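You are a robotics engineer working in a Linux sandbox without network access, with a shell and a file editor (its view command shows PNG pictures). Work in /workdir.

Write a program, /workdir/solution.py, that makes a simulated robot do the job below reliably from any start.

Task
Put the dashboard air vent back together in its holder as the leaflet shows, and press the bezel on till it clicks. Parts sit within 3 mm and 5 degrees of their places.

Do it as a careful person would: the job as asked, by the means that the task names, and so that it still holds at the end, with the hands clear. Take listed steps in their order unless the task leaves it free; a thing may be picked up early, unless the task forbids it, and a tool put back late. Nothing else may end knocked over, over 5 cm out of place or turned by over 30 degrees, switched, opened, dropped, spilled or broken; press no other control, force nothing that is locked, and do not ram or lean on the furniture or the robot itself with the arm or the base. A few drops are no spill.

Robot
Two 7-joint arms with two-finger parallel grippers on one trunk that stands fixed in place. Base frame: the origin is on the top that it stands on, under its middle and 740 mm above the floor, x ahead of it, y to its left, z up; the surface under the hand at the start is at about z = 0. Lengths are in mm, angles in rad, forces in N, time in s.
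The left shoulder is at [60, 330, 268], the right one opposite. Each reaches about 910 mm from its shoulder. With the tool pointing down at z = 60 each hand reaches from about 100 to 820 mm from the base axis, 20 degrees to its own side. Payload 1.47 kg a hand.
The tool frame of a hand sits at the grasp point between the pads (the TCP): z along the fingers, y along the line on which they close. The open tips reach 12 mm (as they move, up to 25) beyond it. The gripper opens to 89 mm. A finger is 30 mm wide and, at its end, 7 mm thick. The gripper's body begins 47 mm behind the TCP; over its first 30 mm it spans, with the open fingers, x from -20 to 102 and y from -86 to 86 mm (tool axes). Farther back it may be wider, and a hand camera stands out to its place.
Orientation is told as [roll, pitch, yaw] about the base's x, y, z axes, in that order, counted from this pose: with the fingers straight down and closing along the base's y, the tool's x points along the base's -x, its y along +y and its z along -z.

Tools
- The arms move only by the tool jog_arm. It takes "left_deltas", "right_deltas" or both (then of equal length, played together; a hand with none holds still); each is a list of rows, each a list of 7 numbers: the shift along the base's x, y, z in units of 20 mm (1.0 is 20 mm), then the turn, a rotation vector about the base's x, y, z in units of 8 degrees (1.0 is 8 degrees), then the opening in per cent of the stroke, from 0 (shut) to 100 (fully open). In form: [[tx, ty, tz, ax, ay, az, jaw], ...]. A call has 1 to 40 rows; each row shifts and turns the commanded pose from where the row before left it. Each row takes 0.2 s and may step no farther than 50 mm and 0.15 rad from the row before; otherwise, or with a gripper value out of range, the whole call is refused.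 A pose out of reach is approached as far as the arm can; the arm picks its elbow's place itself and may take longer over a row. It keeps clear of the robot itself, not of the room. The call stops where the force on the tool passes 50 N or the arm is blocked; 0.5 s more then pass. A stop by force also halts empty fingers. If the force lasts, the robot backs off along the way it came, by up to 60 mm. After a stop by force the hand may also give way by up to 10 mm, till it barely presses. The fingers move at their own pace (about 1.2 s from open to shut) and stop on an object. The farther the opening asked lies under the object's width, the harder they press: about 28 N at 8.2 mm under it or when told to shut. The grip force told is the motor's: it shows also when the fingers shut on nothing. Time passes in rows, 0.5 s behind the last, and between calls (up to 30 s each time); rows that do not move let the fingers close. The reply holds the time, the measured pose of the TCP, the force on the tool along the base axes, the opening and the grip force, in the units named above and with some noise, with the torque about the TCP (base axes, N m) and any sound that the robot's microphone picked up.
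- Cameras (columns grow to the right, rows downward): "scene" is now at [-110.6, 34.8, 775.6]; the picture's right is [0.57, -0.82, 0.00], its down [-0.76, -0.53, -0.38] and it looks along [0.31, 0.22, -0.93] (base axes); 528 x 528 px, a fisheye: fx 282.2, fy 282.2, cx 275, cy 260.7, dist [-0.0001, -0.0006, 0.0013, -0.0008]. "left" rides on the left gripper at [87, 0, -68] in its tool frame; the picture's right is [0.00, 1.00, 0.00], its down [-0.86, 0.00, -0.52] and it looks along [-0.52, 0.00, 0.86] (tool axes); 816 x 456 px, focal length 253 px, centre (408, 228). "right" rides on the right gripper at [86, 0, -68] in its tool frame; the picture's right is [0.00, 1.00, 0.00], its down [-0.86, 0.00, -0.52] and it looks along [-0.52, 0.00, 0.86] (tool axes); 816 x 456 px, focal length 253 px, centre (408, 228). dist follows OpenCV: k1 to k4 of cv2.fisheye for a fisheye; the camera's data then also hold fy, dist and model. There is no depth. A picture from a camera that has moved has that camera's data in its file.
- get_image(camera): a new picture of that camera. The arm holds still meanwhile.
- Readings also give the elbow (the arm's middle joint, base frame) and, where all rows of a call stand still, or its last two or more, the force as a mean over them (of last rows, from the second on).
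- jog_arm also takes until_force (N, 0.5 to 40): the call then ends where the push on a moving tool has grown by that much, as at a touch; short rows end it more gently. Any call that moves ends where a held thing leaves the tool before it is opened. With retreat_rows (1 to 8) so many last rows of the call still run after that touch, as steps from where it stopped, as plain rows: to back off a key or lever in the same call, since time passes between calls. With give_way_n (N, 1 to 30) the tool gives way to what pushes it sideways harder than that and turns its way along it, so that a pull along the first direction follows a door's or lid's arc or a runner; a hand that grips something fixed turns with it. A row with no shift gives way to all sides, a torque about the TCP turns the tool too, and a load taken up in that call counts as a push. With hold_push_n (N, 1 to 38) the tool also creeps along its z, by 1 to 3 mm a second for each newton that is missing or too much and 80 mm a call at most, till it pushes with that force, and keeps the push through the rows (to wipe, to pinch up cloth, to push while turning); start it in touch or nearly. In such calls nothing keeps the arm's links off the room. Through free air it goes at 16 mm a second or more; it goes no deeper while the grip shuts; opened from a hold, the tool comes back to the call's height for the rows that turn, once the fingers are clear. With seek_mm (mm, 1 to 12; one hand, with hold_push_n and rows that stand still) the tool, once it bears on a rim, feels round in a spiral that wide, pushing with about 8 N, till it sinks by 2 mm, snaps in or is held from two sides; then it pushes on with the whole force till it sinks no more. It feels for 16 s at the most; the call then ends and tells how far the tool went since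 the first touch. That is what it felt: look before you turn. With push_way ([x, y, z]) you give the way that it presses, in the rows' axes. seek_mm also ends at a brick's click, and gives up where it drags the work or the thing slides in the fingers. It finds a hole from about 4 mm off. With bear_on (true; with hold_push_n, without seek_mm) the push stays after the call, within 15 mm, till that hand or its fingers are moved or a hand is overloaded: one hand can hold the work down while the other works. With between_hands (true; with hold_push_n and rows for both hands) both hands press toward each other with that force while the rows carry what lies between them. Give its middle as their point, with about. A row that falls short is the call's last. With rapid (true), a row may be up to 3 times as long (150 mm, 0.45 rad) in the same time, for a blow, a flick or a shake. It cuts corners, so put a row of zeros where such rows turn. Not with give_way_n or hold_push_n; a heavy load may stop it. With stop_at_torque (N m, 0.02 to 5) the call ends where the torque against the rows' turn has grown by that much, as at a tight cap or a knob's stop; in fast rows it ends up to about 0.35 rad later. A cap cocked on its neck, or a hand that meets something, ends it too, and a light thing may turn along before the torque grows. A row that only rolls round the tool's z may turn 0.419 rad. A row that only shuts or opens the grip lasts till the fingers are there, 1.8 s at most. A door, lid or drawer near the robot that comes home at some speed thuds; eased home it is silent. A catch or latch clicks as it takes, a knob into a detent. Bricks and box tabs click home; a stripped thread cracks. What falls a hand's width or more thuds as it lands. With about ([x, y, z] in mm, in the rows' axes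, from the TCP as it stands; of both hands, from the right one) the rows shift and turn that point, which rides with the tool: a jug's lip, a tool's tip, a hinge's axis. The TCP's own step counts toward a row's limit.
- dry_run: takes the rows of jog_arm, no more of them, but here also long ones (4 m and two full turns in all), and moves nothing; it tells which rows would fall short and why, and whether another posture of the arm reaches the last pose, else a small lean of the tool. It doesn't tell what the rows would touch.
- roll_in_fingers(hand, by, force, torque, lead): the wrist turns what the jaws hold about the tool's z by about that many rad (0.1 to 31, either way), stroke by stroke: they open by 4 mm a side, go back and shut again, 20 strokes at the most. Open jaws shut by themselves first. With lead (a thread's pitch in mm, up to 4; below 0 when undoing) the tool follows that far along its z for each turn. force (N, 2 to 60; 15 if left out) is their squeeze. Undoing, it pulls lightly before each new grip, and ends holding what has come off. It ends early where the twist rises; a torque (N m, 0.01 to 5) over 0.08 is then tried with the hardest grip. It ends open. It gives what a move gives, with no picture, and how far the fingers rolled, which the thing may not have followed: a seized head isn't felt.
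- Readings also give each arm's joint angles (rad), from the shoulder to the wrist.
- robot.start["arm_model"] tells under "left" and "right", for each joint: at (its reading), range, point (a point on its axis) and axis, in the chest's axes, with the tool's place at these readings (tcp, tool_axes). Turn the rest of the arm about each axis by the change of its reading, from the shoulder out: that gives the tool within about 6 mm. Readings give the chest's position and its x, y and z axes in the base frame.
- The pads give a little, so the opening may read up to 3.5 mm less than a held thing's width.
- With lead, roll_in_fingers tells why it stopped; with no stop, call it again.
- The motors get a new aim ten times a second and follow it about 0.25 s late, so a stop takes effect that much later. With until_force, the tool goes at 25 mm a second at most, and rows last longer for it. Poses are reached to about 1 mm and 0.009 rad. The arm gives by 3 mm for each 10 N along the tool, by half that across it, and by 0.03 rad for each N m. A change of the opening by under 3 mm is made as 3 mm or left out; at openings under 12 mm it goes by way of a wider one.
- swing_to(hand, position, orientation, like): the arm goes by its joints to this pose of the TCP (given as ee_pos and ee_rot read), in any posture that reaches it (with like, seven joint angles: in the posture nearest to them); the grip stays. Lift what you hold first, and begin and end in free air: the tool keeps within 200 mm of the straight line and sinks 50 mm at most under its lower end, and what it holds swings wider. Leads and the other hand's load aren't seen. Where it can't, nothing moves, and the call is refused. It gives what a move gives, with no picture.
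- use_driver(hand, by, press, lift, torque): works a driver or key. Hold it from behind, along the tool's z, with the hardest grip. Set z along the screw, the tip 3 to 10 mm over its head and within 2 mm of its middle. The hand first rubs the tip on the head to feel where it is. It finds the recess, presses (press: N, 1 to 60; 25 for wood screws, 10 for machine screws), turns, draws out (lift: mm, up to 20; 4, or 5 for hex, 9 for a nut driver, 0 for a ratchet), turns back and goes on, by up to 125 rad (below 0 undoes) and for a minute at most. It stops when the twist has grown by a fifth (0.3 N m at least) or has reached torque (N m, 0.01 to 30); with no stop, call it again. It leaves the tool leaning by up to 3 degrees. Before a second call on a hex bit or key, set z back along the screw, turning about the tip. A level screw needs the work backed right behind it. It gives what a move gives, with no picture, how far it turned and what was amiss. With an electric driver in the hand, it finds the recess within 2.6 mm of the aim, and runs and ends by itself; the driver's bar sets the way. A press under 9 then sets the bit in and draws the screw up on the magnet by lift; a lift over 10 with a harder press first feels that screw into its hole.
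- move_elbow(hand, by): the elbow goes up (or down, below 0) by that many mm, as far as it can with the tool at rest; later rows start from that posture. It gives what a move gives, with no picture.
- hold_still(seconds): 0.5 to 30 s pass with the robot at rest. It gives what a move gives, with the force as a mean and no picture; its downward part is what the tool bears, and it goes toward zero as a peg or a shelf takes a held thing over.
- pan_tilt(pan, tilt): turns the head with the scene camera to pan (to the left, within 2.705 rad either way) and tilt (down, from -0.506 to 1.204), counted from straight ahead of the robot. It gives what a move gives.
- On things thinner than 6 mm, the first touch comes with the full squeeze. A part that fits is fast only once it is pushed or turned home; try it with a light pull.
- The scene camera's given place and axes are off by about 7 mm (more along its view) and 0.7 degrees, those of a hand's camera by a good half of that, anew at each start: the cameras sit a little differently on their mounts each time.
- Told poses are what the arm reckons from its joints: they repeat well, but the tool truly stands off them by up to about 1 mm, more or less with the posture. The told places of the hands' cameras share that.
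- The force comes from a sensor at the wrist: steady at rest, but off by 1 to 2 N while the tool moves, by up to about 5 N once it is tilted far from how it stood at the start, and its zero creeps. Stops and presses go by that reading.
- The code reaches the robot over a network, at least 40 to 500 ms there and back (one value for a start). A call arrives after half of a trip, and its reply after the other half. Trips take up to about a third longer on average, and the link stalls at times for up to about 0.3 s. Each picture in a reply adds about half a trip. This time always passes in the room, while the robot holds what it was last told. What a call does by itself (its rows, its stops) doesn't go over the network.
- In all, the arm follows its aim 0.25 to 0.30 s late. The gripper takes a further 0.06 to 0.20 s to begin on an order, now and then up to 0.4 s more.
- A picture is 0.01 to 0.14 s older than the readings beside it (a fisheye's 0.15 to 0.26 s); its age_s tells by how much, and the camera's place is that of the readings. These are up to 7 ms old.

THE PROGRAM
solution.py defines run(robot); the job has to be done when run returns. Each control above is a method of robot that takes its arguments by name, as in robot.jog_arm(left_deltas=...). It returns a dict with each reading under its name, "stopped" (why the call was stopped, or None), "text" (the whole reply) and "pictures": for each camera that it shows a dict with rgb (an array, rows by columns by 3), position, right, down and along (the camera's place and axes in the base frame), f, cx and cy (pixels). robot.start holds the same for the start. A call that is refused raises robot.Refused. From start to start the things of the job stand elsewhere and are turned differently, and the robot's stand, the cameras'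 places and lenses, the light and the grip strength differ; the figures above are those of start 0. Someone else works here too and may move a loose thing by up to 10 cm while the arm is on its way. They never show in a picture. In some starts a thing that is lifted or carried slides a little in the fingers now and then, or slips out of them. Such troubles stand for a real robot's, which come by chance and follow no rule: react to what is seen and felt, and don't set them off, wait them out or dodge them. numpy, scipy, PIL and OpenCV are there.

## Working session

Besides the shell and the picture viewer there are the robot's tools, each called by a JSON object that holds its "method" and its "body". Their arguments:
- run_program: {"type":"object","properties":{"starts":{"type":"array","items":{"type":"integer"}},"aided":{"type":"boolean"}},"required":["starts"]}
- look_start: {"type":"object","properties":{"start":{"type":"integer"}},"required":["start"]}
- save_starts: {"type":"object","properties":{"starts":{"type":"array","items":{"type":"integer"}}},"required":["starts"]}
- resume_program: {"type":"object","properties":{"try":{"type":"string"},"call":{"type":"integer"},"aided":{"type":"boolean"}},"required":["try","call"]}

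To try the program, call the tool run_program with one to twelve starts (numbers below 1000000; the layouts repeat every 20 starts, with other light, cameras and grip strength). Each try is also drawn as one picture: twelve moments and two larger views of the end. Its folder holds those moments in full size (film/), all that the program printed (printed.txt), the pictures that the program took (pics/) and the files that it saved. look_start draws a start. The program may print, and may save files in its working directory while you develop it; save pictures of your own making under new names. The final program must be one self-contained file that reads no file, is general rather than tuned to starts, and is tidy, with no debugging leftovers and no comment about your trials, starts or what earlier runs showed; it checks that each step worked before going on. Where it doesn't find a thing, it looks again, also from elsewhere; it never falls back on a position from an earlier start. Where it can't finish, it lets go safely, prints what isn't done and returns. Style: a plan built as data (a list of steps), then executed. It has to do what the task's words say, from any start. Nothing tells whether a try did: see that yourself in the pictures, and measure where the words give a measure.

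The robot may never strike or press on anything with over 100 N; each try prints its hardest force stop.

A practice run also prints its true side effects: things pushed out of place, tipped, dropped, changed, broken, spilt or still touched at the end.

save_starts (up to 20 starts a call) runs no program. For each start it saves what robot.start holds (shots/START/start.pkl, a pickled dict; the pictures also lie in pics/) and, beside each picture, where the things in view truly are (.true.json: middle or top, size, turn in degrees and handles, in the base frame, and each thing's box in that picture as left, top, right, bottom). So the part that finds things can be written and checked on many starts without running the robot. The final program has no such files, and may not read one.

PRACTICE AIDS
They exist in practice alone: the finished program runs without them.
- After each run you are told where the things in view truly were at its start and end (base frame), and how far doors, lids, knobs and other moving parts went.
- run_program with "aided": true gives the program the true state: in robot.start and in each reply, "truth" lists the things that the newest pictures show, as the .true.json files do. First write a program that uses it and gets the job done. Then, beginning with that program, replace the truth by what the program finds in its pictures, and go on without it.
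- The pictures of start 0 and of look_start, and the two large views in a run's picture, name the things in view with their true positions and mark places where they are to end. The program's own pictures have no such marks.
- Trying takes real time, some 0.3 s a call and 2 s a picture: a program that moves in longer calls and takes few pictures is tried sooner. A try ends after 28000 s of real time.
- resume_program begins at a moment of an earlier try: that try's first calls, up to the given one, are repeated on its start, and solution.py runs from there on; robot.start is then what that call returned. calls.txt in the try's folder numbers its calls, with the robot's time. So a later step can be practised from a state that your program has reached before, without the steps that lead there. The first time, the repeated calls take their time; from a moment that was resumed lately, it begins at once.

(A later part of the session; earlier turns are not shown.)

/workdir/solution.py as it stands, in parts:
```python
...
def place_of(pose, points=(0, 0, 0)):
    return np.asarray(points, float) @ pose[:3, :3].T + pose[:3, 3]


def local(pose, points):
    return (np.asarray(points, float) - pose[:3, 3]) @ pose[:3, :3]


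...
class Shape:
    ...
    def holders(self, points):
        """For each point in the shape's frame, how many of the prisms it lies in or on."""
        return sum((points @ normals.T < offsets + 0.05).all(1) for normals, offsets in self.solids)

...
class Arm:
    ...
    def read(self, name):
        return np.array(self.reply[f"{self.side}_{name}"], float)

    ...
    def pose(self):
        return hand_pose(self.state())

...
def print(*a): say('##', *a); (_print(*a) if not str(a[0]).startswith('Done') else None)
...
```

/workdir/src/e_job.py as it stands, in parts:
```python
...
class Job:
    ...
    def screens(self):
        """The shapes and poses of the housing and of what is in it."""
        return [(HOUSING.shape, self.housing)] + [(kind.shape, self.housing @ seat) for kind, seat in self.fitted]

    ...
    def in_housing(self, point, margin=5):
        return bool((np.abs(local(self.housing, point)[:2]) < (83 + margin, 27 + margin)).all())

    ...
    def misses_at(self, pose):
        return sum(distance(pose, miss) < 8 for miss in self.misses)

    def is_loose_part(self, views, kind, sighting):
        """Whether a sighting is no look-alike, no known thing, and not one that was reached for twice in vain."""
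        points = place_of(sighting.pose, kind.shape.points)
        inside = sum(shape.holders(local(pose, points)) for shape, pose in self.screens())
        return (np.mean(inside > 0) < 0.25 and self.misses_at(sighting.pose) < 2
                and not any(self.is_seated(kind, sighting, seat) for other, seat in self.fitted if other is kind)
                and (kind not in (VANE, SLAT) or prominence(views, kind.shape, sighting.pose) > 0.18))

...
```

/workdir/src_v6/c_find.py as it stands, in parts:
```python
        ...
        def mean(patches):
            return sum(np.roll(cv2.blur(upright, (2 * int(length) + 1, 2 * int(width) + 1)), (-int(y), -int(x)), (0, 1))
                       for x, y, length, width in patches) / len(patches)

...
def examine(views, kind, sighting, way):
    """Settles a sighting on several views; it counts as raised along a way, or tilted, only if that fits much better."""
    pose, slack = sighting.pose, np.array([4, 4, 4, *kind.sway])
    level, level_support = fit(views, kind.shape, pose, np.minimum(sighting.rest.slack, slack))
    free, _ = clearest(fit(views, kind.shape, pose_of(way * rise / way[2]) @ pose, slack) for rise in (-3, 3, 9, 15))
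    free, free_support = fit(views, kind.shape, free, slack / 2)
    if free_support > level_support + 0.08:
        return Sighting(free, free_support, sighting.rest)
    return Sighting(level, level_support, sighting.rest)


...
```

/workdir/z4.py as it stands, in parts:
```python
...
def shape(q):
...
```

View /workdir/runs/034_start37/film.png

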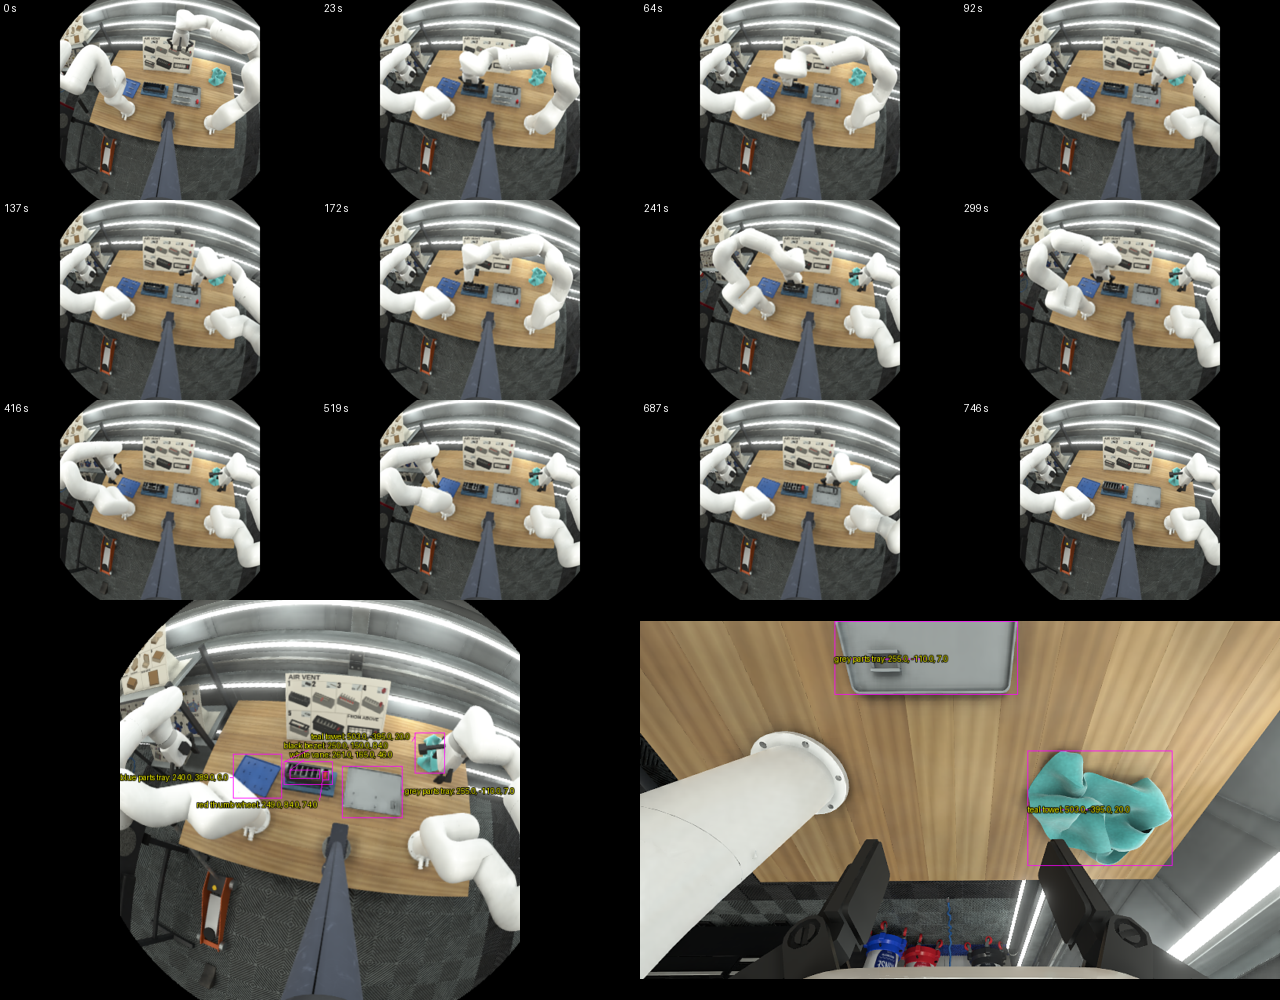

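```bash
cd /workdir; awk '$1>540' runs/034_start37/out.txt | grep -vE "detect|dry" | cut -c1-230 | head -50; tail -1 runs/034_start37/out.txt; grep -h "dry" runs/034_start37/out.txt | awk '$1>463 && $1<465' | cut -c1-400 | head -3
```

```text
 542.0   fit see_housing [80, 81] housing moved [-0.8  0.2  0. ] [249.5 150.9   0. ] y-90.3 p0.0 r0.0 s0.69 | true [249.0, 151.0, 51.0] y-90.0 t0
 542.0   examine [80, 81] slat [248.1 176.6  70.5] y-0.6 p-2.7 r13.9 s0.32 | true [249.0, 197.0, 70.0] y180.0 t0
 571.8     ! call 354 right hand out of reach, approached as far as the arm can: row 9 (row 9: the arm is stretched; short by 4.0 mm and 0.07 rad)
 573.6     ! call 356 right hand out of reach, approached as far as the arm can: row 4 (row 4: the arm is stretched; short by 5.0 mm and 0.122 rad)
 573.6   examine [87, 88] slat [191.  357.1  19. ] y78.9 p0.0 r0.0 s0.82 | true [191.0, 357.0, 15.0] y-101.0 t0
 582.4   fit pick [89] slat moved [-0.2  0.1  0. ] [190.9 357.   19. ] y78.9 p0.0 r0.0 s0.82 | true [191.0, 357.0, 15.0] y-101.0 t0
 584.8     feel ok [195.8 356.2  39.9] ypr [-101.2    0.   -15.2] err [-0.6  0.8 -0.2] F [ 0.   0.3 -0.4]
 586.3     grip call 369 0 -> 3.6 q [ 1.1  1.1  0.4  0.9 -0.1  1.1 -0.1]
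 593.9   fit see_held [90] slat moved [0.  0.2 0. ] [249.2 178.  115.9] y-0.4 p0.2 r15.1 s0.58 | true [249.0, 179.0, 112.0] y180.0 t14
 593.9   fit see_housing [90] housing moved [-0.2 -0.4  0. ] [249.1 151.1   0. ] y-90.2 p0.0 r0.0 s0.71 | true [249.0, 151.0, 51.0] y-90.0 t0
 595.9     feel ok [249.6 170.9 123.7] ypr [-180.4   -0.2  -15.1] err [-0.   0.9 -0.1] F [-0.1  0.1 -0.7]
 599.2     feel ok [249.7 171.   98.9] ypr [-180.4   -0.1  -15.1] err [0.3 0.6 0.2] F [-0.1 -0.3 -0.3]
 600.7     grip call 378 7.7 -> 7.9 q [1.  0.3 0.2 2.2 0.1 0.4 1.1]
 608.9   fit see_housing [91, 92] housing moved [0.1 0.2 0. ] [249.3 151.    0. ] y-90.2 p0.0 r0.0 s0.74 | true [249.0, 151.0, 51.0] y-90.0 t0
 608.9   examine [91, 92] slat [248.9 176.7  74. ] y-0.4 p0.0 r0.0 s0.76 | true [249.0, 176.0, 70.0] y180.0 t0
 608.9 ## Done: lay in slat 6
 631.2   examine [94, 95] thumb wheel [ 209.  -193.6   22. ] y91.1 p0.0 r0.0 s0.59 | true [209.0, -194.0, 22.0] y-90.0 t6
 641.6   fit pick [96] thumb wheel moved [0.1 0.2 0. ] [ 208.8 -193.5   22. ] y90.6 p0.0 r0.0 s0.63 | true [209.0, -194.0, 22.0] y-90.0 t6
 644.1     feel ok [ 213.4 -193.    52.7] ypr [-179.5   -8.7    0. ] err [ 0.4 -0.2  0.4] F [ 0.   0.  -0.1]
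 645.6     grip call 399 0 -> 12.1 q [ 0.1 -0.6  0.8  3.   0.7  0.9  0.1]
 652.5   fit see_held [97] thumb wheel moved [0.3 0.  0.1] [249.2  84.7 117.7] y90.1 p0.0 r-0.2 s0.58 | true [250.0, 84.0, 118.0] y-90.0 t3
 652.5   fit see_housing [97] housing moved [-0.2 -0.   0. ] [249.3 151.2   0. ] y-90.2 p0.0 r0.0 s0.69 | true [249.0, 151.0, 51.0] y-90.0 t0
 655.9     feel ok [248.3  85.3 123.4] ypr [-180.3    0.1    0.1] err [-0.6 -0.1  0.9] F [-0.2  0.3 -0.3]
 658.1     feel STOP [249.5  86.2 114.7] ypr [-180.3    0.2    0. ] err [ 0.3  1.2 12.2] F [0.4 0.2 0. ]
 660.1     feel ok [249.1  83.9 123.2] ypr [-180.3    0.1    0.1] err [-0.5 -0.1 -0.1] F [ 0.   0.2 -0.4]
 663.1     feel STOP [248.8  83.8 106.6] ypr [-180.1    0.1    0.1] err [-0.4 -0.   3.6] F [ 0.2  0.5 -0.2]
 664.4     grip call 410 17.4 -> 16.7 q [-0.8 -0.4  1.9  2.2  0.5  0.8  0.8]
 671.3   fit see_housing [98, 99] housing moved [0.9 0.4 0. ] [249.7 150.3   0. ] y-90.1 p0.0 r0.0 s0.71 | true [250.0, 150.0, 51.0] y-90.0 t0
 671.3   examine [98, 99] thumb wheel [248.6  84.3  74. ] y-90.4 p0.0 r0.0 s0.62 | true [249.0, 84.0, 74.0] y-90.0 t15
 671.3 ## Done: lay in the thumb wheel
 690.0   examine [101, 102] bezel [ 301.8 -109.5   11. ] y-90.0 p0.0 r0.0 s0.64 | true [301.0, -110.0, 11.0] y-90.0 t0
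 697.6   fit pick [103] bezel moved [ 0.2 -0.5  0. ] [ 301.3 -109.8   11. ] y-89.9 p0.0 r0.0 s0.66 | true [301.0, -110.0, 11.0] y-90.0 t0
 700.1     feel ok [ 301.9 -109.1   28.6] ypr [-90.1  -0.1   0.2] err [ 0.4  0.6 -0.5] F [-1.3  0.   2.4]
 702.2     grip call 431 0 -> 59.9 q [ 0.2 -0.   0.6  2.8  0.   0.4 -0.8]
 710.7   fit see_held [104] bezel moved [0.1 0.3 0.7] [250.1 150.1 115.9] y-90.0 p0.0 r-0.2 s0.65 | true [250.0, 150.0, 116.0] y-90.0 t0
 710.7   fit see_housing [104] housing moved [ 0.3 -0.1  0. ] [249.5 150.    0. ] y-90.1 p0.0 r0.0 s0.73 | true [250.0, 150.0, 51.0] y-90.0 t0
 712.8     feel ok [249.1 150.6 117.3] ypr [-90.1  -0.2   0.1] err [-0.1 -0.2 -1.2] F [ 0.   0.1 -0.7]
 715.5     feel STOP [249.4 151.  102. ] ypr [-90.6  -0.2   0.1] err [0.1 0.1 3. ] F [ 0.4 -0.2 -0.1]
 716.6     grip call 440 69.2 -> 69.1 q [ 0.5  0.4  0.7  2.  -0.4  0.9 -0.1]
 724.9   examine [105, 106] bezel [249.5 150.7  85. ] y-90.6 p0.0 r0.0 s0.58 | true [250.0, 150.0, 85.0] y-91.0 t0
 724.9 ## Done: lay the bezel on, its small window over the wheel
 732.8     feel STOP [249.9 149.6 104.6] ypr [-148.2    0.     0. ] err [ 0.3 -0.6  6.6] F [0.1 0.1 0.1]
 734.9     push 10 [250.1 150.6 104.7] F [-0.3 -3.2 10.6] None
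 737.0     push 16 [250.1 150.7 104.5] F [-1.3 -4.3 15.8] None
 739.1     ! call 452 heard: snap
 739.1     push 21 [249.7 150.4 103.6] F [-2.3 -4.7 21. ] None
 741.8 ## Done: press the bezel on till it clicks
 745.7 ## Done: take the hands clear
 745.7 END [(' slat', [250.0, 217.0, 70.0], 0), (' slat', [250.0, 155.0, 70.0], 0), (' slat', [249.0, 196.0, 70.0], 0), (' slat', [249.0, 176.0, 70.0], 0), (' slat', [250.0, 113.0, 70.0], 0), (' slat', [249.0, 134.0, 70.0], 0), ('
 745.7 END [(' slat', [250.0, 217.0, 70.0], 0), (' slat', [250.0, 155.0, 70.0], 0), (' slat', [249.0, 196.0, 70.0], 0), (' slat', [249.0, 176.0, 70.0], 0), (' slat', [250.0, 113.0, 70.0], 0), (' slat', [249.0, 134.0, 70.0], 0), (' vane', [261.0, 165.0, 46.0], 0), (' vane', [239.0, 165.0, 46.0], 0), ('wheel', [249.0, 84.0, 74.0], 15), ('bezel', [250.0, 150.0, 84.0], 0)]
 463.9     dry left hand would fall short: row 2, 3, 4, 5 (row 2: the arm would meet the robot's body; short by 5.0 mm and 0.0 rad; no clear posture reaches the last pose from here)
 463.9     dry left hand would fall short: row 3, 4, 5 (row 3: the arm would meet the robot's body; short by 18.0 mm and 0.0 rad; no clear posture reaches the last pose from here)
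 463.9     dry left hand would fall short: row 5, 6 (row 5: the arm would meet the robot's body; short by 23.0 mm and 0.0 rad; no clear posture reaches the last pose from here; it does 
```

```bash
cd /workdir; for s in 21 23 24 26 28 29 35 37; do echo "== $s: dry $(grep -c ' dry ' runs/034_start$s/out.txt)  reach $(grep -c 'out of reach' runs/034_start$s/out.txt) STOP $(grep -c 'feel STOP' runs/034_start$s/out.txt)"; grep -E "grip call.* 0 -> " runs/034_start$s/out.txt | sed -E 's/.*-> ([0-9.]+) q/\1/' | tr '\n' ' '; echo; done
```

```text
== 21: dry 3  reach 0 STOP 8
3.0 [ 0.4 -0.3  0.8  2.9  0.5  0.5 -0.8] 3.0 [ 0.3 -0.2  0.7  2.8  0.3  0.5 -0.8] 3.0 [ 1.3 -0.3 -1.6  2.7  2.6 -0.5 -1.4] 3.0 [ 1.  -0.  -1.1  2.7  3.1 -0.5 -1.6] 3.0 [ 0.8 -0.2 -1.2  2.8  2.7 -0.5 -1.6] 3.0 [ 1.7 -0.4 -1.9  2.5  2.5 -0.6 -1.2] 3.0 [ 2.  -0.3 -1.9  2.6  2.7 -0.5 -1.1] 3.0 [ 1.8 -0.2 -1.8  2.7  2.8 -0.6 -1.3] 12.5 [-0.1 -0.6  0.9  3.   0.7  0.9  0.1] 60.0 [ 0.2 -0.   0.6  2.8  0.   0.4 -0.9] 
== 23: dry 3  reach 0 STOP 4
3.3 [ 0.4 -0.3  0.8  2.9  0.5  0.5 -0.8] 3.3 [ 0.3 -0.2  0.7  2.9  0.3  0.5 -0.8] 3.3 [ 0.8 -0.4 -1.2  2.9  2.4 -0.6 -1.2] 3.3 [ 1.2 -0.3 -1.5  2.7  2.6 -0.5 -1.4] 3.3 [ 1.6 -0.4 -1.8  2.6  2.5 -0.6 -1.2] 3.3 [ 0.8 -0.1 -0.9  2.7  3.  -0.5 -1.5] 3.3 [ 1.9 -0.2 -1.9  2.6  2.7 -0.5 -1.1] 3.7 [ 1.9 -0.3 -1.9  2.7  2.7 -0.7 -1.1] 11.8 [ 0.1 -0.6  0.7  3.   0.7  0.9  0.1] 59.9 [ 0.2 -0.1  0.6  2.8  0.1  0.4 -0.9] 
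== 24: dry 3  reach 0 STOP 6
3.1 [ 0.4 -0.3  0.8  2.9  0.5  0.5 -0.8] 3.1 [ 0.3 -0.2  0.8  2.8  0.3  0.5 -0.8] 3.1 [ 1.3 -0.3 -1.6  2.7  2.6 -0.5 -1.4] 3.1 [ 0.9 -0.1 -0.9  2.7  3.  -0.4 -1.6] 3.1 [ 0.9 -0.  -0.9  2.7  3.  -0.4 -1.6] 3.1 [ 1.8 -0.3 -2.   2.5  2.6 -0.6 -1.4] 3.1 [ 2.  -0.2 -1.9  2.6  2.7 -0.5 -1.1] 3.1 [ 0.8 -0.2 -1.2  2.8  2.6 -0.5 -1.6] 3.1 [ 1.7 -0.2 -1.7  2.7  2.8 -0.6 -1.3] 12.0 [ 0.1 -0.6  0.8  3.   0.7  0.9  0.2] 60.0 [ 0.2 -0.   0.6  2.8  0.   0.4 -0.9] 
== 26: dry 2  reach 0 STOP 11
3.0 [ 0.4 -0.3  0.8  2.9  0.4  0.5 -0.8] 3.0 [ 0.3 -0.2  0.8  2.8  0.3  0.5 -0.8] 3.0 [ 0.7 -0.3 -1.   2.9  2.5 -0.5 -1.1] 3.0 [ 1.6 -0.3 -1.9  2.6  2.5 -0.6 -1.1] 3.0 [ 1.1 -0.  -1.1  2.7  3.1 -0.5 -1.3] 3.0 [ 1.2 -0.2 -1.6  2.7  2.7 -0.5 -1.3] 3.0 [ 0.8 -0.  -0.8  2.8  3.1 -0.5 -1.4] 3.0 [ 2.  -0.3 -1.9  2.6  2.6 -0.5 -0.9] 12.9 [-0.  -0.6  0.9  3.   0.7  0.9  0.2] 60.0 [ 0.2 -0.   0.6  2.8  0.   0.4 -0.9] 
== 28: dry 3  reach 0 STOP 6
3.1 [ 0.4 -0.3  0.8  2.9  0.5  0.5 -0.8] 3.1 [ 0.3 -0.2  0.8  2.8  0.3  0.4 -0.8] 3.1 [ 1.  -0.  -1.1  2.7  3.1 -0.5 -1.5] 3.1 [ 0.7 -0.2 -1.1  2.8  2.7 -0.5 -1.4] 3.1 [ 1.4 -0.1 -1.8  2.7  2.9 -0.5 -1.6] 3.1 [ 1.6 -0.4 -1.8  2.6  2.5 -0.6 -1.1] 3.1 [ 1.8 -0.2 -1.8  2.7  2.8 -0.6 -1.1] 3.1 [ 1.9 -0.3 -1.8  2.6  2.5 -0.6 -0.9] 11.9 [ 0.  -0.6  0.8  3.   0.7  0.9  0.1] 59.8 [ 0.1 -0.1  0.7  2.8  0.1  0.4 -0.7] 
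== 29: dry 3  reach 0 STOP 3
3.2 [ 0.4 -0.3  0.8  2.9  0.4  0.5 -0.8] 3.2 [ 0.3 -0.2  0.8  2.8  0.3  0.5 -0.8] 3.2 [ 0.3 -0.2  0.8  2.8  0.3  0.5 -0.8] 3.2 [ 0.8 -0.3 -1.1  2.9  2.5 -0.5 -1.3] 3.2 [ 1.2 -0.3 -1.6  2.7  2.6 -0.5 -1.3] 3.2 [ 1.  -0.1 -1.   2.7  3.  -0.5 -1.4] 3.2 [ 0.9 -0.  -0.9  2.7  3.1 -0.5 -1.5] 3.2 [ 1.6 -0.3 -1.8  2.6  2.5 -0.6 -1.2] 3.2 [ 1.7 -0.2 -1.7  2.7  2.9 -0.6 -1.2] 3.2 [ 1.6 -0.3 -1.8  2.6  2.5 -0.6 -1.2] 3.2 [ 1.9 -0.3 -1.9  2.6  2.7 -0.5 -1. ] 11.9 [ 0.  -0.6  0.8  3.   0.7  0.8  0.1] 60.0 [ 0.2 -0.1  0.5  2.8  0.1  0.4 -1.1] 
== 35: dry 0  reach 0 STOP 6
3.2 [ 0.4  0.1  0.8  2.6 -0.2  0.5 -0.2] 3.2 [ 0.3  0.2  0.8  2.5 -0.2  0.5 -0.3] 3.2 [ 1.2 -0.7 -1.7  2.5  2.1 -0.9 -1.4] 3.2 [ 1.2 -0.4 -1.5  2.7  2.5 -0.6 -1.4] 3.2 [ 1.4 -0.7 -1.8  2.4  2.2 -0.8 -1.4] 3.2 [ 0.9 -0.6 -1.6  2.6  2.2 -0.8 -1.5] 3.2 [ 1.5 -0.5 -1.7  2.6  2.3 -0.7 -1.2] 3.2 [ 0.8 -0.4 -1.3  2.8  2.3 -0.6 -1.4] 12.0 [-0.1 -0.6  1.3  2.8  0.9  0.8  0.3] 60.0 [ 0.3  0.2  0.6  2.5 -0.3  0.5 -0.4] 
== 37: dry 35  reach 2 STOP 5
3.2 [ 0.4 -0.3  0.8  2.9  0.5  0.5 -0.8] 3.2 [ 0.3 -0.2  0.8  2.8  0.3  0.5 -0.8] 3.2 [ 0.3 -0.2  0.8  2.8  0.3  0.5 -0.8] 3.2 [ 1.1 -0.1 -1.1  2.8  2.9 -0.5 -1.5] 3.2 [ 0.9 -0.3 -1.3  2.8  2.6 -0.5 -1.6] 3.2 [ 1.9 -0.2 -1.8  2.6  2.7 -0.5 -1.3] 3.2 [ 1.7 -0.3 -1.9  2.5  2.5 -0.6 -1.4] 3.2 [ 1.3 -0.2 -1.6  2.7  2.7 -0.5 -1.6] 3.6 [ 1.1  1.1  0.4  0.9 -0.1  1.1 -0.1] 12.1 [ 0.1 -0.6  0.8  3.   0.7  0.9  0.1] 59.9 [ 0.2 -0.   0.6  2.8  0.   0.4 -0.8] 
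```

```bash
cd /workdir; python3 - <<'E'
p='src/e_job.py'; s=open(p).read()
old='''        points = place_of(sighting.pose, kind.shape.points)
        inside = sum(shape.holders(local(pose, points)) for shape, pose in self.screens())
        return (np.mean(inside > 0) < 0.25 and self.misses_at(sighting.pose) < 2
'''
new='''        points, middle = place_of(sighting.pose, kind.shape.points), sighting.pose[:3, 3]
        inside = sum(shape.holders(local(pose, points)) for shape, pose in self.screens())
        in_mid_air = middle[2] > 55 and not self.in_housing(middle)
        return (not in_mid_air and np.mean(inside > 0) < 0.25 and self.misses_at(sighting.pose) < 2
'''
assert old in s; s=s.replace(old,new); open(p,'w').write(s)
p='src/c_find.py'; s=open(p).read()
old='"""Settles a sighting on several views; it counts as raised along a way, or tilted, only if that fits much better."""'
assert old in s
s=s.replace(old,'"""Settles a sighting on several views; it counts as raised along a way, or tilted, if that fits much better."""'); open(p,'w').write(s)
E
./build.sh; awk 'length>120{print FILENAME": "FNR": "length}' solution.py; python3 - <<'E'
import ast,re,collections
src=open('/workdir/solution.py').read(); t=ast.parse(src)
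words=collections.Counter(re.findall(r'[A-Za-z_]\w*',src))
names=set()
for n in ast.walk(t):
    if isinstance(n,(ast.FunctionDef,ast.ClassDef)): names.add(n.name)
    if isinstance(n,ast.Name) and isinstance(n.ctx,ast.Store): names.add(n.id)
    if isinstance(n,ast.Attribute) and isinstance(n.ctx,ast.Store): names.add(n.attr)
    if isinstance(n,ast.alias): names.add(n.asname or n.name)
print('used once:',[n for n in names if words[n]<2])
for f in ast.walk(t):
    if isinstance(f,ast.FunctionDef):
        loads={n.id for n in ast.walk(f) if isinstance(n,ast.Name) and isinstance(n.ctx,ast.Load)}
        st={n.id for n in ast.walk(f) if isinstance(n,ast.Name) and isinstance(n.ctx,ast.Store)}|{a.arg for a in f.args.args}
        u=st-loads-{'_','self'}
        if u: print(f.name,u)
E
grep -nE "open\(|pickle|truth|sleep|start [0-9]|trial" solution.py; md5sum solution.py
```

```text
1135 solution.py
used once: []
940d555c72b8de1efe32611976d78635  solution.py
```

{"method": "run_program", "body": {"starts": [117,103,110,116,119,111,100,107,112,105], "aided": false}}

```text
start 117: the program ran to its end; ended at 588 s after 368 calls; force stops 0; side effects: none; picture: runs/035_start117/film.png
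truly, at the start (base frame, mm): silver slat middle [208.0, 439.0, 15.0], turned -101.0 degrees; silver slat middle [252.0, 430.0, 15.0], turned -101.0 degrees; silver slat middle [296.0, 422.0, 15.0], turned -101.0 degrees; silver slat middle [192.0, 357.0, 15.0], turned -101.0 degrees; silver slat middle [236.0, 348.0, 15.0], turned -101.0 degrees; silver slat middle [280.0, 339.0, 15.0], turned -101.0 degrees; white vane middle [187.0, -76.0, 15.0], turned -90.0 degrees; white vane middle [227.0, -76.0, 15.0], turned -90.0 degrees; red thumb wheel middle [209.0, -194.0, 22.0], turned -90.0 degrees; black bezel middle [301.0, -110.0, 11.0], turned -90.0 degrees; air vent leaflet middle [550.0, 95.0, 133.0], turned -86.0 degrees; vent housing middle [250.0, 150.0, 51.0], turned -90.0 degrees; vent holder middle [250.0, 150.0, 19.0], turned -90.0 degrees; grey parts tray middle [255.0, -110.0, 7.0], turned -90.0 degrees
truly, at the end (base frame, mm): silver slat middle [250.0, 196.0, 70.0], turned -180.0 degrees; silver slat middle [250.0, 113.0, 70.0], turned -180.0 degrees; silver slat middle [250.0, 133.0, 70.0], turned -180.0 degrees; silver slat middle [250.0, 175.0, 70.0], turned -180.0 degrees; silver slat middle [250.0, 217.0, 70.0], turned -180.0 degrees; silver slat middle [250.0, 155.0, 70.0], turned -180.0 degrees; white vane middle [261.0, 164.0, 46.0], turned -90.0 degrees; white vane middle [239.0, 165.0, 46.0], turned -89.0 degrees; red thumb wheel middle [250.0, 84.0, 74.0], turned -91.0 degrees; black bezel middle [250.0, 150.0, 84.0], turned -90.0 degrees; grey parts tray middle [256.0, -110.0, 7.0], turned -90.0 degrees; blue parts tray middle [246.0, 389.0, 6.0], turned -101.0 degrees; teal towel middle [504.0, -395.0, 20.0], its own corners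 [[523.0, -391.0, 1.0], [574.0, -454.0, 1.0], [517.0, -434.0, 51.0], [437.0, -300.0, 1.0]], 29% lying open
truly, parts that move: garage door section turns from 0 (shut) to 95 (open) degrees: -0 at the start, -0 to -0 on the way, -0 at the end
Done: unfold the left arm
Done: find the housing in its holder
Done: lay in vane 1
Done: lay in vane 2
Done: lay in slat 1
Done: lay in slat 2
Done: lay in slat 3
Done: lay in slat 4
Done: lay in slat 5
Done: lay in slat 6
Done: lay in the thumb wheel
Done: lay the bezel on, its small window over the wheel
Done: press the bezel on till it clicks
Done: take the hands clear

start 103: the program ran to its end; ended at 586 s after 352 calls; force stops 0; side effects: none; picture: runs/035_start103/film.png
truly, at the start (base frame, mm): silver slat middle [193.0, 437.0, 15.0], turned -86.0 degrees; silver slat middle [238.0, 440.0, 15.0], turned -86.0 degrees; silver slat middle [283.0, 443.0, 15.0], turned -86.0 degrees; silver slat middle [198.0, 353.0, 15.0], turned -86.0 degrees; silver slat middle [243.0, 356.0, 15.0], turned -86.0 degrees; silver slat middle [288.0, 359.0, 15.0], turned -86.0 degrees; white vane middle [187.0, -88.0, 15.0], turned -89.0 degrees; white vane middle [227.0, -88.0, 15.0], turned -89.0 degrees; red thumb wheel middle [210.0, -206.0, 22.0], turned -89.0 degrees; black bezel middle [301.0, -121.0, 11.0], turned -89.0 degrees; air vent leaflet middle [551.0, 147.0, 133.0], turned -85.0 degrees; vent housing middle [250.0, 150.0, 51.0], turned -90.0 degrees; garage door section middle [826.0, 39.0, 427.0], turned to -0.0 degrees (shut 0.0, open 95.0); vent holder middle [250.0, 150.0, 19.0], turned -90.0 degrees; grey parts tray middle [255.0, -122.0, 7.0], turned -89.0 degrees
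truly, at the end (base frame, mm): silver slat middle [249.0, 132.0, 70.0], turned -180.0 degrees; silver slat middle [250.0, 112.0, 70.0], turned -180.0 degrees; silver slat middle [249.0, 196.0, 70.0], turned 180.0 degrees; silver slat middle [249.0, 154.0, 70.0], turned -180.0 degrees; silver slat middle [250.0, 216.0, 70.0], turned -179.0 degrees; silver slat middle [249.0, 175.0, 70.0], turned 180.0 degrees; white vane middle [260.0, 164.0, 46.0], turned -90.0 degrees; white vane middle [238.0, 164.0, 46.0], turned -90.0 degrees; red thumb wheel middle [250.0, 83.0, 74.0], turned -90.0 degrees; black bezel middle [249.0, 149.0, 84.0], turned -90.0 degrees; grey parts tray middle [255.0, -122.0, 7.0], turned -89.0 degrees; blue parts tray middle [238.0, 397.0, 6.0], turned -86.0 degrees; teal towel middle [503.0, -395.0, 20.0], its own corners [[523.0, -391.0, 1.0], [573.0, -454.0, 1.0], [517.0, -434.0, 51.0], [436.0, -300.0, 1.0]], 29% lying open
truly, parts that move: garage door section turns from 0 (shut) to 95 (open) degrees: -0 at the start, -0 to -0 on the way, -0 at the end
Done: unfold the left arm
Done: find the housing in its holder
Done: lay in vane 1
Done: lay in vane 2
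Done: lay in slat 1
Done: lay in slat 2
Done: lay in slat 3
Done: lay in slat 4
Done: lay in slat 5
Done: lay in slat 6
Done: lay in the thumb wheel
Done: lay the bezel on, its small window over the wheel
Done: press the bezel on till it clicks
Done: take the hands clear

start 110: the program ran to its end; ended at 578 s after 362 calls; force stops 0; side effects: none; picture: runs/035_start110/film.png
truly, at the start (base frame, mm): silver slat middle [198.0, 432.0, 15.0], turned -89.0 degrees; silver slat middle [243.0, 433.0, 15.0], turned -89.0 degrees; silver slat middle [288.0, 434.0, 15.0], turned -89.0 degrees; silver slat middle [200.0, 348.0, 15.0], turned -89.0 degrees; silver slat middle [245.0, 349.0, 15.0], turned -89.0 degrees; silver slat middle [290.0, 350.0, 15.0], turned -89.0 degrees; white vane middle [182.0, -105.0, 15.0], turned -77.0 degrees; white vane middle [221.0, -96.0, 15.0], turned -77.0 degrees; red thumb wheel middle [229.0, -215.0, 22.0], turned -77.0 degrees; black bezel middle [300.0, -113.0, 11.0], turned -77.0 degrees; air vent leaflet middle [539.0, 74.0, 133.0], turned -92.0 degrees; vent housing middle [250.0, 150.0, 51.0], turned -90.0 degrees; vent holder middle [250.0, 150.0, 19.0], turned -90.0 degrees; grey parts tray middle [255.0, -123.0, 7.0], turned -77.0 degrees
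truly, at the end (base frame, mm): silver slat middle [249.0, 133.0, 70.0], turned -180.0 degrees; silver slat middle [249.0, 113.0, 70.0], turned 180.0 degrees; silver slat middle [250.0, 154.0, 70.0], turned -180.0 degrees; silver slat middle [249.0, 196.0, 70.0], turned 180.0 degrees; silver slat middle [249.0, 217.0, 70.0], turned 180.0 degrees; silver slat middle [250.0, 175.0, 70.0], turned 180.0 degrees; white vane middle [238.0, 165.0, 46.0], turned -90.0 degrees; white vane middle [260.0, 164.0, 46.0], turned -90.0 degrees; red thumb wheel middle [249.0, 84.0, 74.0], turned -90.0 degrees; black bezel middle [249.0, 150.0, 84.0], turned -90.0 degrees; grey parts tray middle [256.0, -124.0, 7.0], turned -77.0 degrees; blue parts tray middle [240.0, 391.0, 6.0], turned -88.0 degrees; teal towel middle [503.0, -395.0, 20.0], its own corners [[523.0, -391.0, 1.0], [573.0, -454.0, 1.0], [517.0, -434.0, 51.0], [436.0, -300.0, 1.0]], 29% lying open
Done: unfold the left arm
Done: find the housing in its holder
Done: lay in vane 1
Done: lay in vane 2
Done: lay in slat 1
Done: lay in slat 2
Done: lay in slat 3
Done: lay in slat 4
Done: lay in slat 5
Done: lay in slat 6
Done: lay in the thumb wheel
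Done: lay the bezel on, its small window over the wheel
Done: press the bezel on till it clicks
Done: take the hands clear

start 116: the program ran to its end; ended at 550 s after 349 calls; force stops 0; side effects: none; picture: runs/035_start116/film.png
truly, at the start (base frame, mm): silver slat middle [155.0, 532.0, 15.0], turned -90.0 degrees; silver slat middle [200.0, 532.0, 15.0], turned -90.0 degrees; silver slat middle [245.0, 532.0, 15.0], turned -90.0 degrees; silver slat middle [155.0, 448.0, 15.0], turned -90.0 degrees; silver slat middle [200.0, 448.0, 15.0], turned -90.0 degrees; silver slat middle [245.0, 448.0, 15.0], turned -90.0 degrees; white vane middle [138.0, -18.0, 15.0], turned -67.0 degrees; white vane middle [175.0, -2.0, 15.0], turned -67.0 degrees; red thumb wheel middle [204.0, -118.0, 22.0], turned -67.0 degrees; black bezel middle [256.0, -5.0, 11.0], turned -67.0 degrees; air vent leaflet middle [512.0, 170.0, 133.0], turned -87.0 degrees; grey parts tray middle [214.0, -23.0, 7.0], turned -67.0 degrees; vent housing middle [200.0, 250.0, 51.0], turned -90.0 degrees; blue parts tray middle [200.0, 490.0, 6.0], turned -90.0 degrees; vent holder middle [200.0, 250.0, 19.0], turned -90.0 degrees
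truly, at the end (base frame, mm): silver slat middle [201.0, 297.0, 70.0], turned 180.0 degrees; silver slat middle [200.0, 318.0, 70.0], turned 180.0 degrees; silver slat middle [201.0, 255.0, 70.0], turned 180.0 degrees; silver slat middle [201.0, 276.0, 70.0], turned 180.0 degrees; silver slat middle [201.0, 212.0, 70.0], turned -180.0 degrees; silver slat middle [200.0, 234.0, 70.0], turned 180.0 degrees; white vane middle [190.0, 265.0, 46.0], turned -90.0 degrees; white vane middle [212.0, 264.0, 46.0], turned -90.0 degrees; red thumb wheel middle [201.0, 183.0, 74.0], turned -89.0 degrees; black bezel middle [201.0, 250.0, 84.0], turned -90.0 degrees; blue parts tray middle [198.0, 490.0, 6.0], turned -90.0 degrees; teal towel middle [453.0, -295.0, 20.0], its own corners [[473.0, -291.0, 1.0], [523.0, -354.0, 1.0], [467.0, -334.0, 51.0], [386.0, -200.0, 1.0]], 29% lying open; grey parts tray middle [214.0, -22.0, 7.0], turned -67.0 degrees; vent housing middle [201.0, 250.0, 51.0], turned -90.0 degrees; vent holder middle [200.0, 250.0, 19.0], turned -90.0 degrees
Done: unfold the left arm
Done: find the housing in its holder
Trying again, as the fingers did not get round the vane
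Done: lay in vane 1
Done: lay in vane 2
Done: lay in slat 1
Done: lay in slat 2
Done: lay in slat 3
Done: lay in slat 4
Done: lay in slat 5
Done: lay in slat 6
Done: lay in the thumb wheel
Done: lay the bezel on, its small window over the wheel
Done: press the bezel on till it clicks
Done: take the hands clear

start 119: the program ran to its end; ended at 594 s after 361 calls; force stops 0; side effects: none; picture: runs/035_start119/film.png
truly, at the start (base frame, mm): silver slat middle [150.0, 542.0, 15.0], turned -95.0 degrees; silver slat middle [195.0, 539.0, 15.0], turned -95.0 degrees; silver slat middle [239.0, 535.0, 15.0], turned -95.0 degrees; silver slat middle [143.0, 459.0, 15.0], turned -95.0 degrees; silver slat middle [188.0, 455.0, 15.0], turned -95.0 degrees; silver slat middle [233.0, 452.0, 15.0], turned -95.0 degrees; white vane middle [137.0, 24.0, 15.0], turned -90.0 degrees; white vane middle [177.0, 24.0, 15.0], turned -90.0 degrees; red thumb wheel middle [159.0, -94.0, 22.0], turned -90.0 degrees; black bezel middle [251.0, -10.0, 11.0], turned -90.0 degrees; grey parts tray middle [205.0, -10.0, 7.0], turned -90.0 degrees; air vent leaflet middle [486.0, 320.0, 133.0], turned -81.0 degrees; blue parts tray middle [191.0, 497.0, 6.0], turned -95.0 degrees; vent housing middle [200.0, 250.0, 51.0], turned -90.0 degrees; garage door section middle [777.0, 139.0, 427.0], turned to -0.0 degrees (shut 0.0, open 95.0); vent holder middle [200.0, 250.0, 19.0], turned -90.0 degrees
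truly, at the end (base frame, mm): silver slat middle [199.0, 296.0, 70.0], turned 179.0 degrees; silver slat middle [198.0, 213.0, 70.0], turned 180.0 degrees; silver slat middle [199.0, 233.0, 70.0], turned -180.0 degrees; silver slat middle [199.0, 254.0, 70.0], turned -180.0 degrees; silver slat middle [199.0, 317.0, 70.0], turned 179.0 degrees; silver slat middle [199.0, 275.0, 70.0], turned 179.0 degrees; white vane middle [210.0, 264.0, 46.0], turned -90.0 degrees; white vane middle [188.0, 265.0, 46.0], turned -90.0 degrees; red thumb wheel middle [199.0, 183.0, 74.0], turned -90.0 degrees; black bezel middle [199.0, 250.0, 84.0], turned -90.0 degrees; blue parts tray middle [190.0, 497.0, 6.0], turned -94.0 degrees; teal towel middle [453.0, -295.0, 20.0], its own corners [[473.0, -291.0, 1.0], [523.0, -354.0, 1.0], [467.0, -334.0, 51.0], [386.0, -200.0, 1.0]], 29% lying open; grey parts tray middle [205.0, -10.0, 7.0], turned -90.0 degrees; vent housing middle [199.0, 250.0, 51.0], turned -90.0 degrees; vent holder middle [200.0, 250.0, 19.0], turned -90.0 degrees; air vent leaflet middle [486.0, 320.0, 133.0], turned -81.0 degrees
truly, parts that move: garage door section turns from 0 (shut) to 95 (open) degrees: -0 at the start, -0 to -0 on the way, -0 at the end
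Done: unfold the left arm
Done: find the housing in its holder
Done: lay in vane 1
Done: lay in vane 2
Done: lay in slat 1
Done: lay in slat 2
Done: lay in slat 3
Done: lay in slat 4
Done: lay in slat 5
Done: lay in slat 6
Done: lay in the thumb wheel
Trying again, as the bezel is no longer where it was seen
Done: lay the bezel on, its small window over the wheel
Done: press the bezel on till it clicks
Done: take the hands clear

start 111: the program ran to its end; ended at 672 s after 347 calls; force stops 0; side effects: none; picture: runs/035_start111/film.png
truly, at the start (base frame, mm): silver slat middle [202.0, 435.0, 15.0], turned -91.0 degrees; silver slat middle [247.0, 434.0, 15.0], turned -91.0 degrees; silver slat middle [292.0, 433.0, 15.0], turned -91.0 degrees; silver slat middle [200.0, 351.0, 15.0], turned -91.0 degrees; silver slat middle [245.0, 350.0, 15.0], turned -91.0 degrees; silver slat middle [290.0, 349.0, 15.0], turned -91.0 degrees; white vane middle [187.0, -74.0, 15.0], turned -90.0 degrees; white vane middle [227.0, -74.0, 15.0], turned -90.0 degrees; red thumb wheel middle [210.0, -192.0, 22.0], turned -90.0 degrees; black bezel middle [302.0, -107.0, 11.0], turned -90.0 degrees; vent housing middle [250.0, 150.0, 51.0], turned -90.0 degrees; air vent leaflet middle [548.0, 187.0, 133.0], turned -90.0 degrees; vent holder middle [250.0, 150.0, 19.0], turned -90.0 degrees; grey parts tray middle [256.0, -108.0, 7.0], turned -90.0 degrees
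truly, at the end (base frame, mm): silver slat middle [250.0, 133.0, 70.0], turned -180.0 degrees; silver slat middle [250.0, 112.0, 70.0], turned 180.0 degrees; silver slat middle [250.0, 195.0, 70.0], turned -180.0 degrees; silver slat middle [249.0, 174.0, 70.0], turned -180.0 degrees; silver slat middle [249.0, 217.0, 70.0], turned -180.0 degrees; silver slat middle [250.0, 154.0, 70.0], turned -180.0 degrees; white vane middle [260.0, 164.0, 46.0], turned -90.0 degrees; white vane middle [238.0, 163.0, 46.0], turned -90.0 degrees; red thumb wheel middle [249.0, 83.0, 74.0], turned -91.0 degrees; black bezel middle [249.0, 149.0, 84.0], turned -90.0 degrees; grey parts tray middle [256.0, -108.0, 7.0], turned -90.0 degrees; blue parts tray middle [241.0, 392.0, 6.0], turned -91.0 degrees; teal towel middle [503.0, -395.0, 20.0], its own corners [[523.0, -391.0, 1.0], [573.0, -454.0, 1.0], [517.0, -434.0, 51.0], [436.0, -300.0, 1.0]], 29% lying open
Done: unfold the left arm
Done: find the housing in its holder
Done: lay in vane 1
Done: lay in vane 2
Done: lay in slat 1
Done: lay in slat 2
Done: lay in slat 3
Done: lay in slat 4
Done: lay in slat 5
Done: lay in slat 6
Done: lay in the thumb wheel
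Done: lay the bezel on, its small window over the wheel
Done: press the bezel on till it clicks
Done: take the hands clear

start 100: the program ran to its end; ended at 895 s after 420 calls; force stops 0; side effects: none; picture: runs/035_start100/film.png
truly, at the start (base frame, mm): silver slat middle [205.0, 432.0, 15.0], turned -90.0 degrees; silver slat middle [250.0, 432.0, 15.0], turned -90.0 degrees; silver slat middle [295.0, 432.0, 15.0], turned -90.0 degrees; silver slat middle [205.0, 348.0, 15.0], turned -90.0 degrees; silver slat middle [250.0, 348.0, 15.0], turned -90.0 degrees; silver slat middle [295.0, 348.0, 15.0], turned -90.0 degrees; white vane middle [187.0, -76.0, 15.0], turned -90.0 degrees; white vane middle [227.0, -76.0, 15.0], turned -90.0 degrees; red thumb wheel middle [209.0, -194.0, 22.0], turned -90.0 degrees; black bezel middle [301.0, -110.0, 11.0], turned -90.0 degrees; air vent leaflet middle [544.0, 52.0, 133.0], turned -93.0 degrees; vent housing middle [250.0, 150.0, 51.0], turned -90.0 degrees; vent holder middle [250.0, 150.0, 19.0], turned -90.0 degrees; grey parts tray middle [255.0, -110.0, 7.0], turned -90.0 degrees
truly, at the end (base frame, mm): silver slat middle [249.0, 133.0, 70.0], turned 180.0 degrees; silver slat middle [249.0, 112.0, 70.0], turned 180.0 degrees; silver slat middle [249.0, 196.0, 70.0], turned 180.0 degrees; silver slat middle [249.0, 154.0, 70.0], turned 180.0 degrees; silver slat middle [249.0, 217.0, 70.0], turned -180.0 degrees; silver slat middle [250.0, 175.0, 70.0], turned 180.0 degrees; white vane middle [260.0, 165.0, 46.0], turned -90.0 degrees; white vane middle [238.0, 165.0, 46.0], turned -90.0 degrees; red thumb wheel middle [249.0, 84.0, 74.0], turned -90.0 degrees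; black bezel middle [249.0, 150.0, 84.0], turned -90.0 degrees; grey parts tray middle [255.0, -110.0, 7.0], turned -90.0 degrees; blue parts tray middle [242.0, 390.0, 6.0], turned -91.0 degrees; teal towel middle [503.0, -395.0, 20.0], its own corners [[523.0, -391.0, 1.0], [573.0, -454.0, 1.0], [517.0, -434.0, 51.0], [436.0, -300.0, 1.0]], 29% lying open; air vent leaflet middle [544.0, 52.0, 133.0], turned -93.0 degrees
Done: unfold the left arm
Done: find the housing in its holder
Done: lay in vane 1
Done: lay in vane 2
Done: lay in slat 1
Done: lay in slat 2
Done: lay in slat 3
Done: lay in slat 4
Done: lay in slat 5
Done: lay in slat 6
Trying again, as the right hand sees no thumb wheel that it can take
Trying again, as the left hand sees no thumb wheel that it can take
Done: lay in the thumb wheel
Done: lay the bezel on, its small window over the wheel
Done: press the bezel on till it clicks
Done: take the hands clear

start 107: the program ran to its end; ended at 605 s after 367 calls; force stops 0; side effects: none; picture: runs/035_start107/film.png
truly, at the start (base frame, mm): silver slat middle [204.0, 435.0, 15.0], turned -89.0 degrees; silver slat middle [249.0, 436.0, 15.0], turned -89.0 degrees; silver slat middle [294.0, 437.0, 15.0], turned -89.0 degrees; silver slat middle [206.0, 351.0, 15.0], turned -89.0 degrees; silver slat middle [251.0, 352.0, 15.0], turned -89.0 degrees; silver slat middle [296.0, 353.0, 15.0], turned -89.0 degrees; white vane middle [187.0, -76.0, 15.0], turned -90.0 degrees; white vane middle [227.0, -76.0, 15.0], turned -90.0 degrees; red thumb wheel middle [209.0, -194.0, 22.0], turned -90.0 degrees; black bezel middle [301.0, -110.0, 11.0], turned -90.0 degrees; air vent leaflet middle [543.0, 185.0, 133.0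], turned -93.0 degrees; vent housing middle [250.0, 150.0, 51.0], turned -90.0 degrees; vent holder middle [250.0, 150.0, 19.0], turned -90.0 degrees; grey parts tray middle [255.0, -110.0, 7.0], turned -90.0 degrees; garage door section middle [826.0, 39.0, 427.0], turned to -0.0 degrees (shut 0.0, open 95.0)
truly, at the end (base frame, mm): silver slat middle [251.0, 197.0, 70.0], turned 180.0 degrees; silver slat middle [250.0, 113.0, 70.0], turned 180.0 degrees; silver slat middle [251.0, 134.0, 70.0], turned 180.0 degrees; silver slat middle [251.0, 176.0, 70.0], turned 180.0 degrees; silver slat middle [251.0, 217.0, 70.0], turned 180.0 degrees; silver slat middle [251.0, 154.0, 70.0], turned 180.0 degrees; white vane middle [262.0, 166.0, 46.0], turned -90.0 degrees; white vane middle [240.0, 165.0, 46.0], turned -90.0 degrees; red thumb wheel middle [250.0, 84.0, 74.0], turned -90.0 degrees; black bezel middle [250.0, 150.0, 84.0], turned -90.0 degrees; grey parts tray middle [255.0, -110.0, 7.0], turned -90.0 degrees; blue parts tray middle [250.0, 394.0, 6.0], turned -90.0 degrees; teal towel middle [503.0, -395.0, 20.0], its own corners [[523.0, -391.0, 1.0], [573.0, -454.0, 1.0], [517.0, -434.0, 51.0], [436.0, -300.0, 1.0]], 29% lying open
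truly, parts that move: garage door section turns from 0 (shut) to 95 (open) degrees: -0 at the start, -0 to -0 on the way, -0 at the end
Done: unfold the left arm
Done: find the housing in its holder
Done: lay in vane 1
Done: lay in vane 2
Done: lay in slat 1
Done: lay in slat 2
Done: lay in slat 3
Done: lay in slat 4
Done: lay in slat 5
Done: lay in slat 6
Done: lay in the thumb wheel
Done: lay the bezel on, its small window over the wheel
Done: press the bezel on till it clicks
Done: take the hands clear

start 112: the program ran to its end; ended at 615 s after 350 calls; force stops 0; side effects: none; picture: runs/035_start112/film.png
truly, at the start (base frame, mm): silver slat middle [205.0, 432.0, 15.0], turned -90.0 degrees; silver slat middle [250.0, 432.0, 15.0], turned -90.0 degrees; silver slat middle [295.0, 432.0, 15.0], turned -90.0 degrees; silver slat middle [205.0, 348.0, 15.0], turned -90.0 degrees; silver slat middle [250.0, 348.0, 15.0], turned -90.0 degrees; silver slat middle [295.0, 348.0, 15.0], turned -90.0 degrees; white vane middle [187.0, -76.0, 15.0], turned -90.0 degrees; white vane middle [227.0, -76.0, 15.0], turned -90.0 degrees; red thumb wheel middle [209.0, -194.0, 22.0], turned -90.0 degrees; black bezel middle [301.0, -110.0, 11.0], turned -90.0 degrees; air vent leaflet middle [535.0, 250.0, 133.0], turned -89.0 degrees; garage door section middle [826.0, 39.0, 427.0], turned to -0.0 degrees (shut 0.0, open 95.0); vent housing middle [250.0, 150.0, 51.0], turned -90.0 degrees; grey parts tray middle [255.0, -110.0, 7.0], turned -90.0 degrees; vent holder middle [250.0, 150.0, 19.0], turned -90.0 degrees
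truly, at the end (base frame, mm): silver slat middle [249.0, 133.0, 70.0], turned 180.0 degrees; silver slat middle [251.0, 111.0, 70.0], turned -180.0 degrees; silver slat middle [250.0, 216.0, 70.0], turned -180.0 degrees; silver slat middle [250.0, 175.0, 70.0], turned 180.0 degrees; silver slat middle [249.0, 195.0, 70.0], turned -180.0 degrees; silver slat middle [250.0, 154.0, 70.0], turned 180.0 degrees; white vane middle [261.0, 164.0, 46.0], turned -90.0 degrees; white vane middle [238.0, 163.0, 46.0], turned -90.0 degrees; red thumb wheel middle [249.0, 82.0, 74.0], turned -90.0 degrees; black bezel middle [250.0, 149.0, 84.0], turned -90.0 degrees; grey parts tray middle [254.0, -110.0, 7.0], turned -90.0 degrees; blue parts tray middle [251.0, 390.0, 6.0], turned -90.0 degrees; teal towel middle [503.0, -395.0, 20.0], its own corners [[523.0, -391.0, 1.0], [573.0, -454.0, 1.0], [517.0, -434.0, 51.0], [436.0, -300.0, 1.0]], 29% lying open
truly, parts that move: garage door section turns from 0 (shut) to 95 (open) degrees: -0 at the start, -0 to -0 on the way, -0 at the end
Done: unfold the left arm
Done: find the housing in its holder
Done: lay in vane 1
Done: lay in vane 2
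Done: lay in slat 1
Done: lay in slat 2
Done: lay in slat 3
Done: lay in slat 4
Done: lay in slat 5
Done: lay in slat 6
Done: lay in the thumb wheel
Done: lay the bezel on, its small window over the wheel
Done: press the bezel on till it clicks
Done: take the hands clear

start 105: the program ran to its end; ended at 686 s after 370 calls; force stops 0; side effects: none; picture: runs/035_start105/film.png
truly, at the start (base frame, mm): silver slat middle [205.0, 432.0, 15.0], turned -90.0 degrees; silver slat middle [250.0, 432.0, 15.0], turned -90.0 degrees; silver slat middle [295.0, 432.0, 15.0], turned -90.0 degrees; silver slat middle [205.0, 348.0, 15.0], turned -90.0 degrees; silver slat middle [250.0, 348.0, 15.0], turned -90.0 degrees; silver slat middle [295.0, 348.0, 15.0], turned -90.0 degrees; white vane middle [187.0, -78.0, 15.0], turned -89.0 degrees; white vane middle [227.0, -78.0, 15.0], turned -89.0 degrees; red thumb wheel middle [210.0, -196.0, 22.0], turned -89.0 degrees; black bezel middle [302.0, -111.0, 11.0], turned -89.0 degrees; air vent leaflet middle [545.0, 240.0, 133.0], turned -88.0 degrees; vent housing middle [250.0, 150.0, 51.0], turned -90.0 degrees; vent holder middle [250.0, 150.0, 19.0], turned -90.0 degrees; grey parts tray middle [256.0, -111.0, 7.0], turned -89.0 degrees; garage door section middle [826.0, 39.0, 427.0], turned to -0.0 degrees (shut 0.0, open 95.0)
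truly, at the end (base frame, mm): silver slat middle [251.0, 134.0, 70.0], turned 180.0 degrees; silver slat middle [250.0, 176.0, 70.0], turned 180.0 degrees; silver slat middle [251.0, 113.0, 70.0], turned 179.0 degrees; silver slat middle [250.0, 155.0, 70.0], turned -180.0 degrees; silver slat middle [251.0, 217.0, 70.0], turned 180.0 degrees; silver slat middle [251.0, 197.0, 70.0], turned 180.0 degrees; white vane middle [240.0, 165.0, 46.0], turned -90.0 degrees; white vane middle [262.0, 166.0, 46.0], turned -90.0 degrees; red thumb wheel middle [251.0, 84.0, 74.0], turned -90.0 degrees; black bezel middle [250.0, 150.0, 84.0], turned -90.0 degrees; grey parts tray middle [255.0, -111.0, 7.0], turned -89.0 degrees; blue parts tray middle [247.0, 388.0, 6.0], turned -89.0 degrees; teal towel middle [503.0, -395.0, 20.0], its own corners [[523.0, -391.0, 1.0], [573.0, -454.0, 1.0], [517.0, -434.0, 51.0], [436.0, -300.0, 1.0]], 29% lying open
truly, parts that move: garage door section turns from 0 (shut) to 95 (open) degrees: -0 at the start, -0 to -0 on the way, -0 at the end
Done: unfold the left arm
Done: find the housing in its holder
Done: lay in vane 1
Done: lay in vane 2
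Trying again, as the part slipped out of the fingers
Done: lay in slat 1
Done: lay in slat 2
Done: lay in slat 3
Done: lay in slat 4
Done: lay in slat 5
Done: lay in slat 6
Done: lay in the thumb wheel
Done: lay the bezel on, its small window over the wheel
Done: press the bezel on till it clicks
Done: take the hands clear
```

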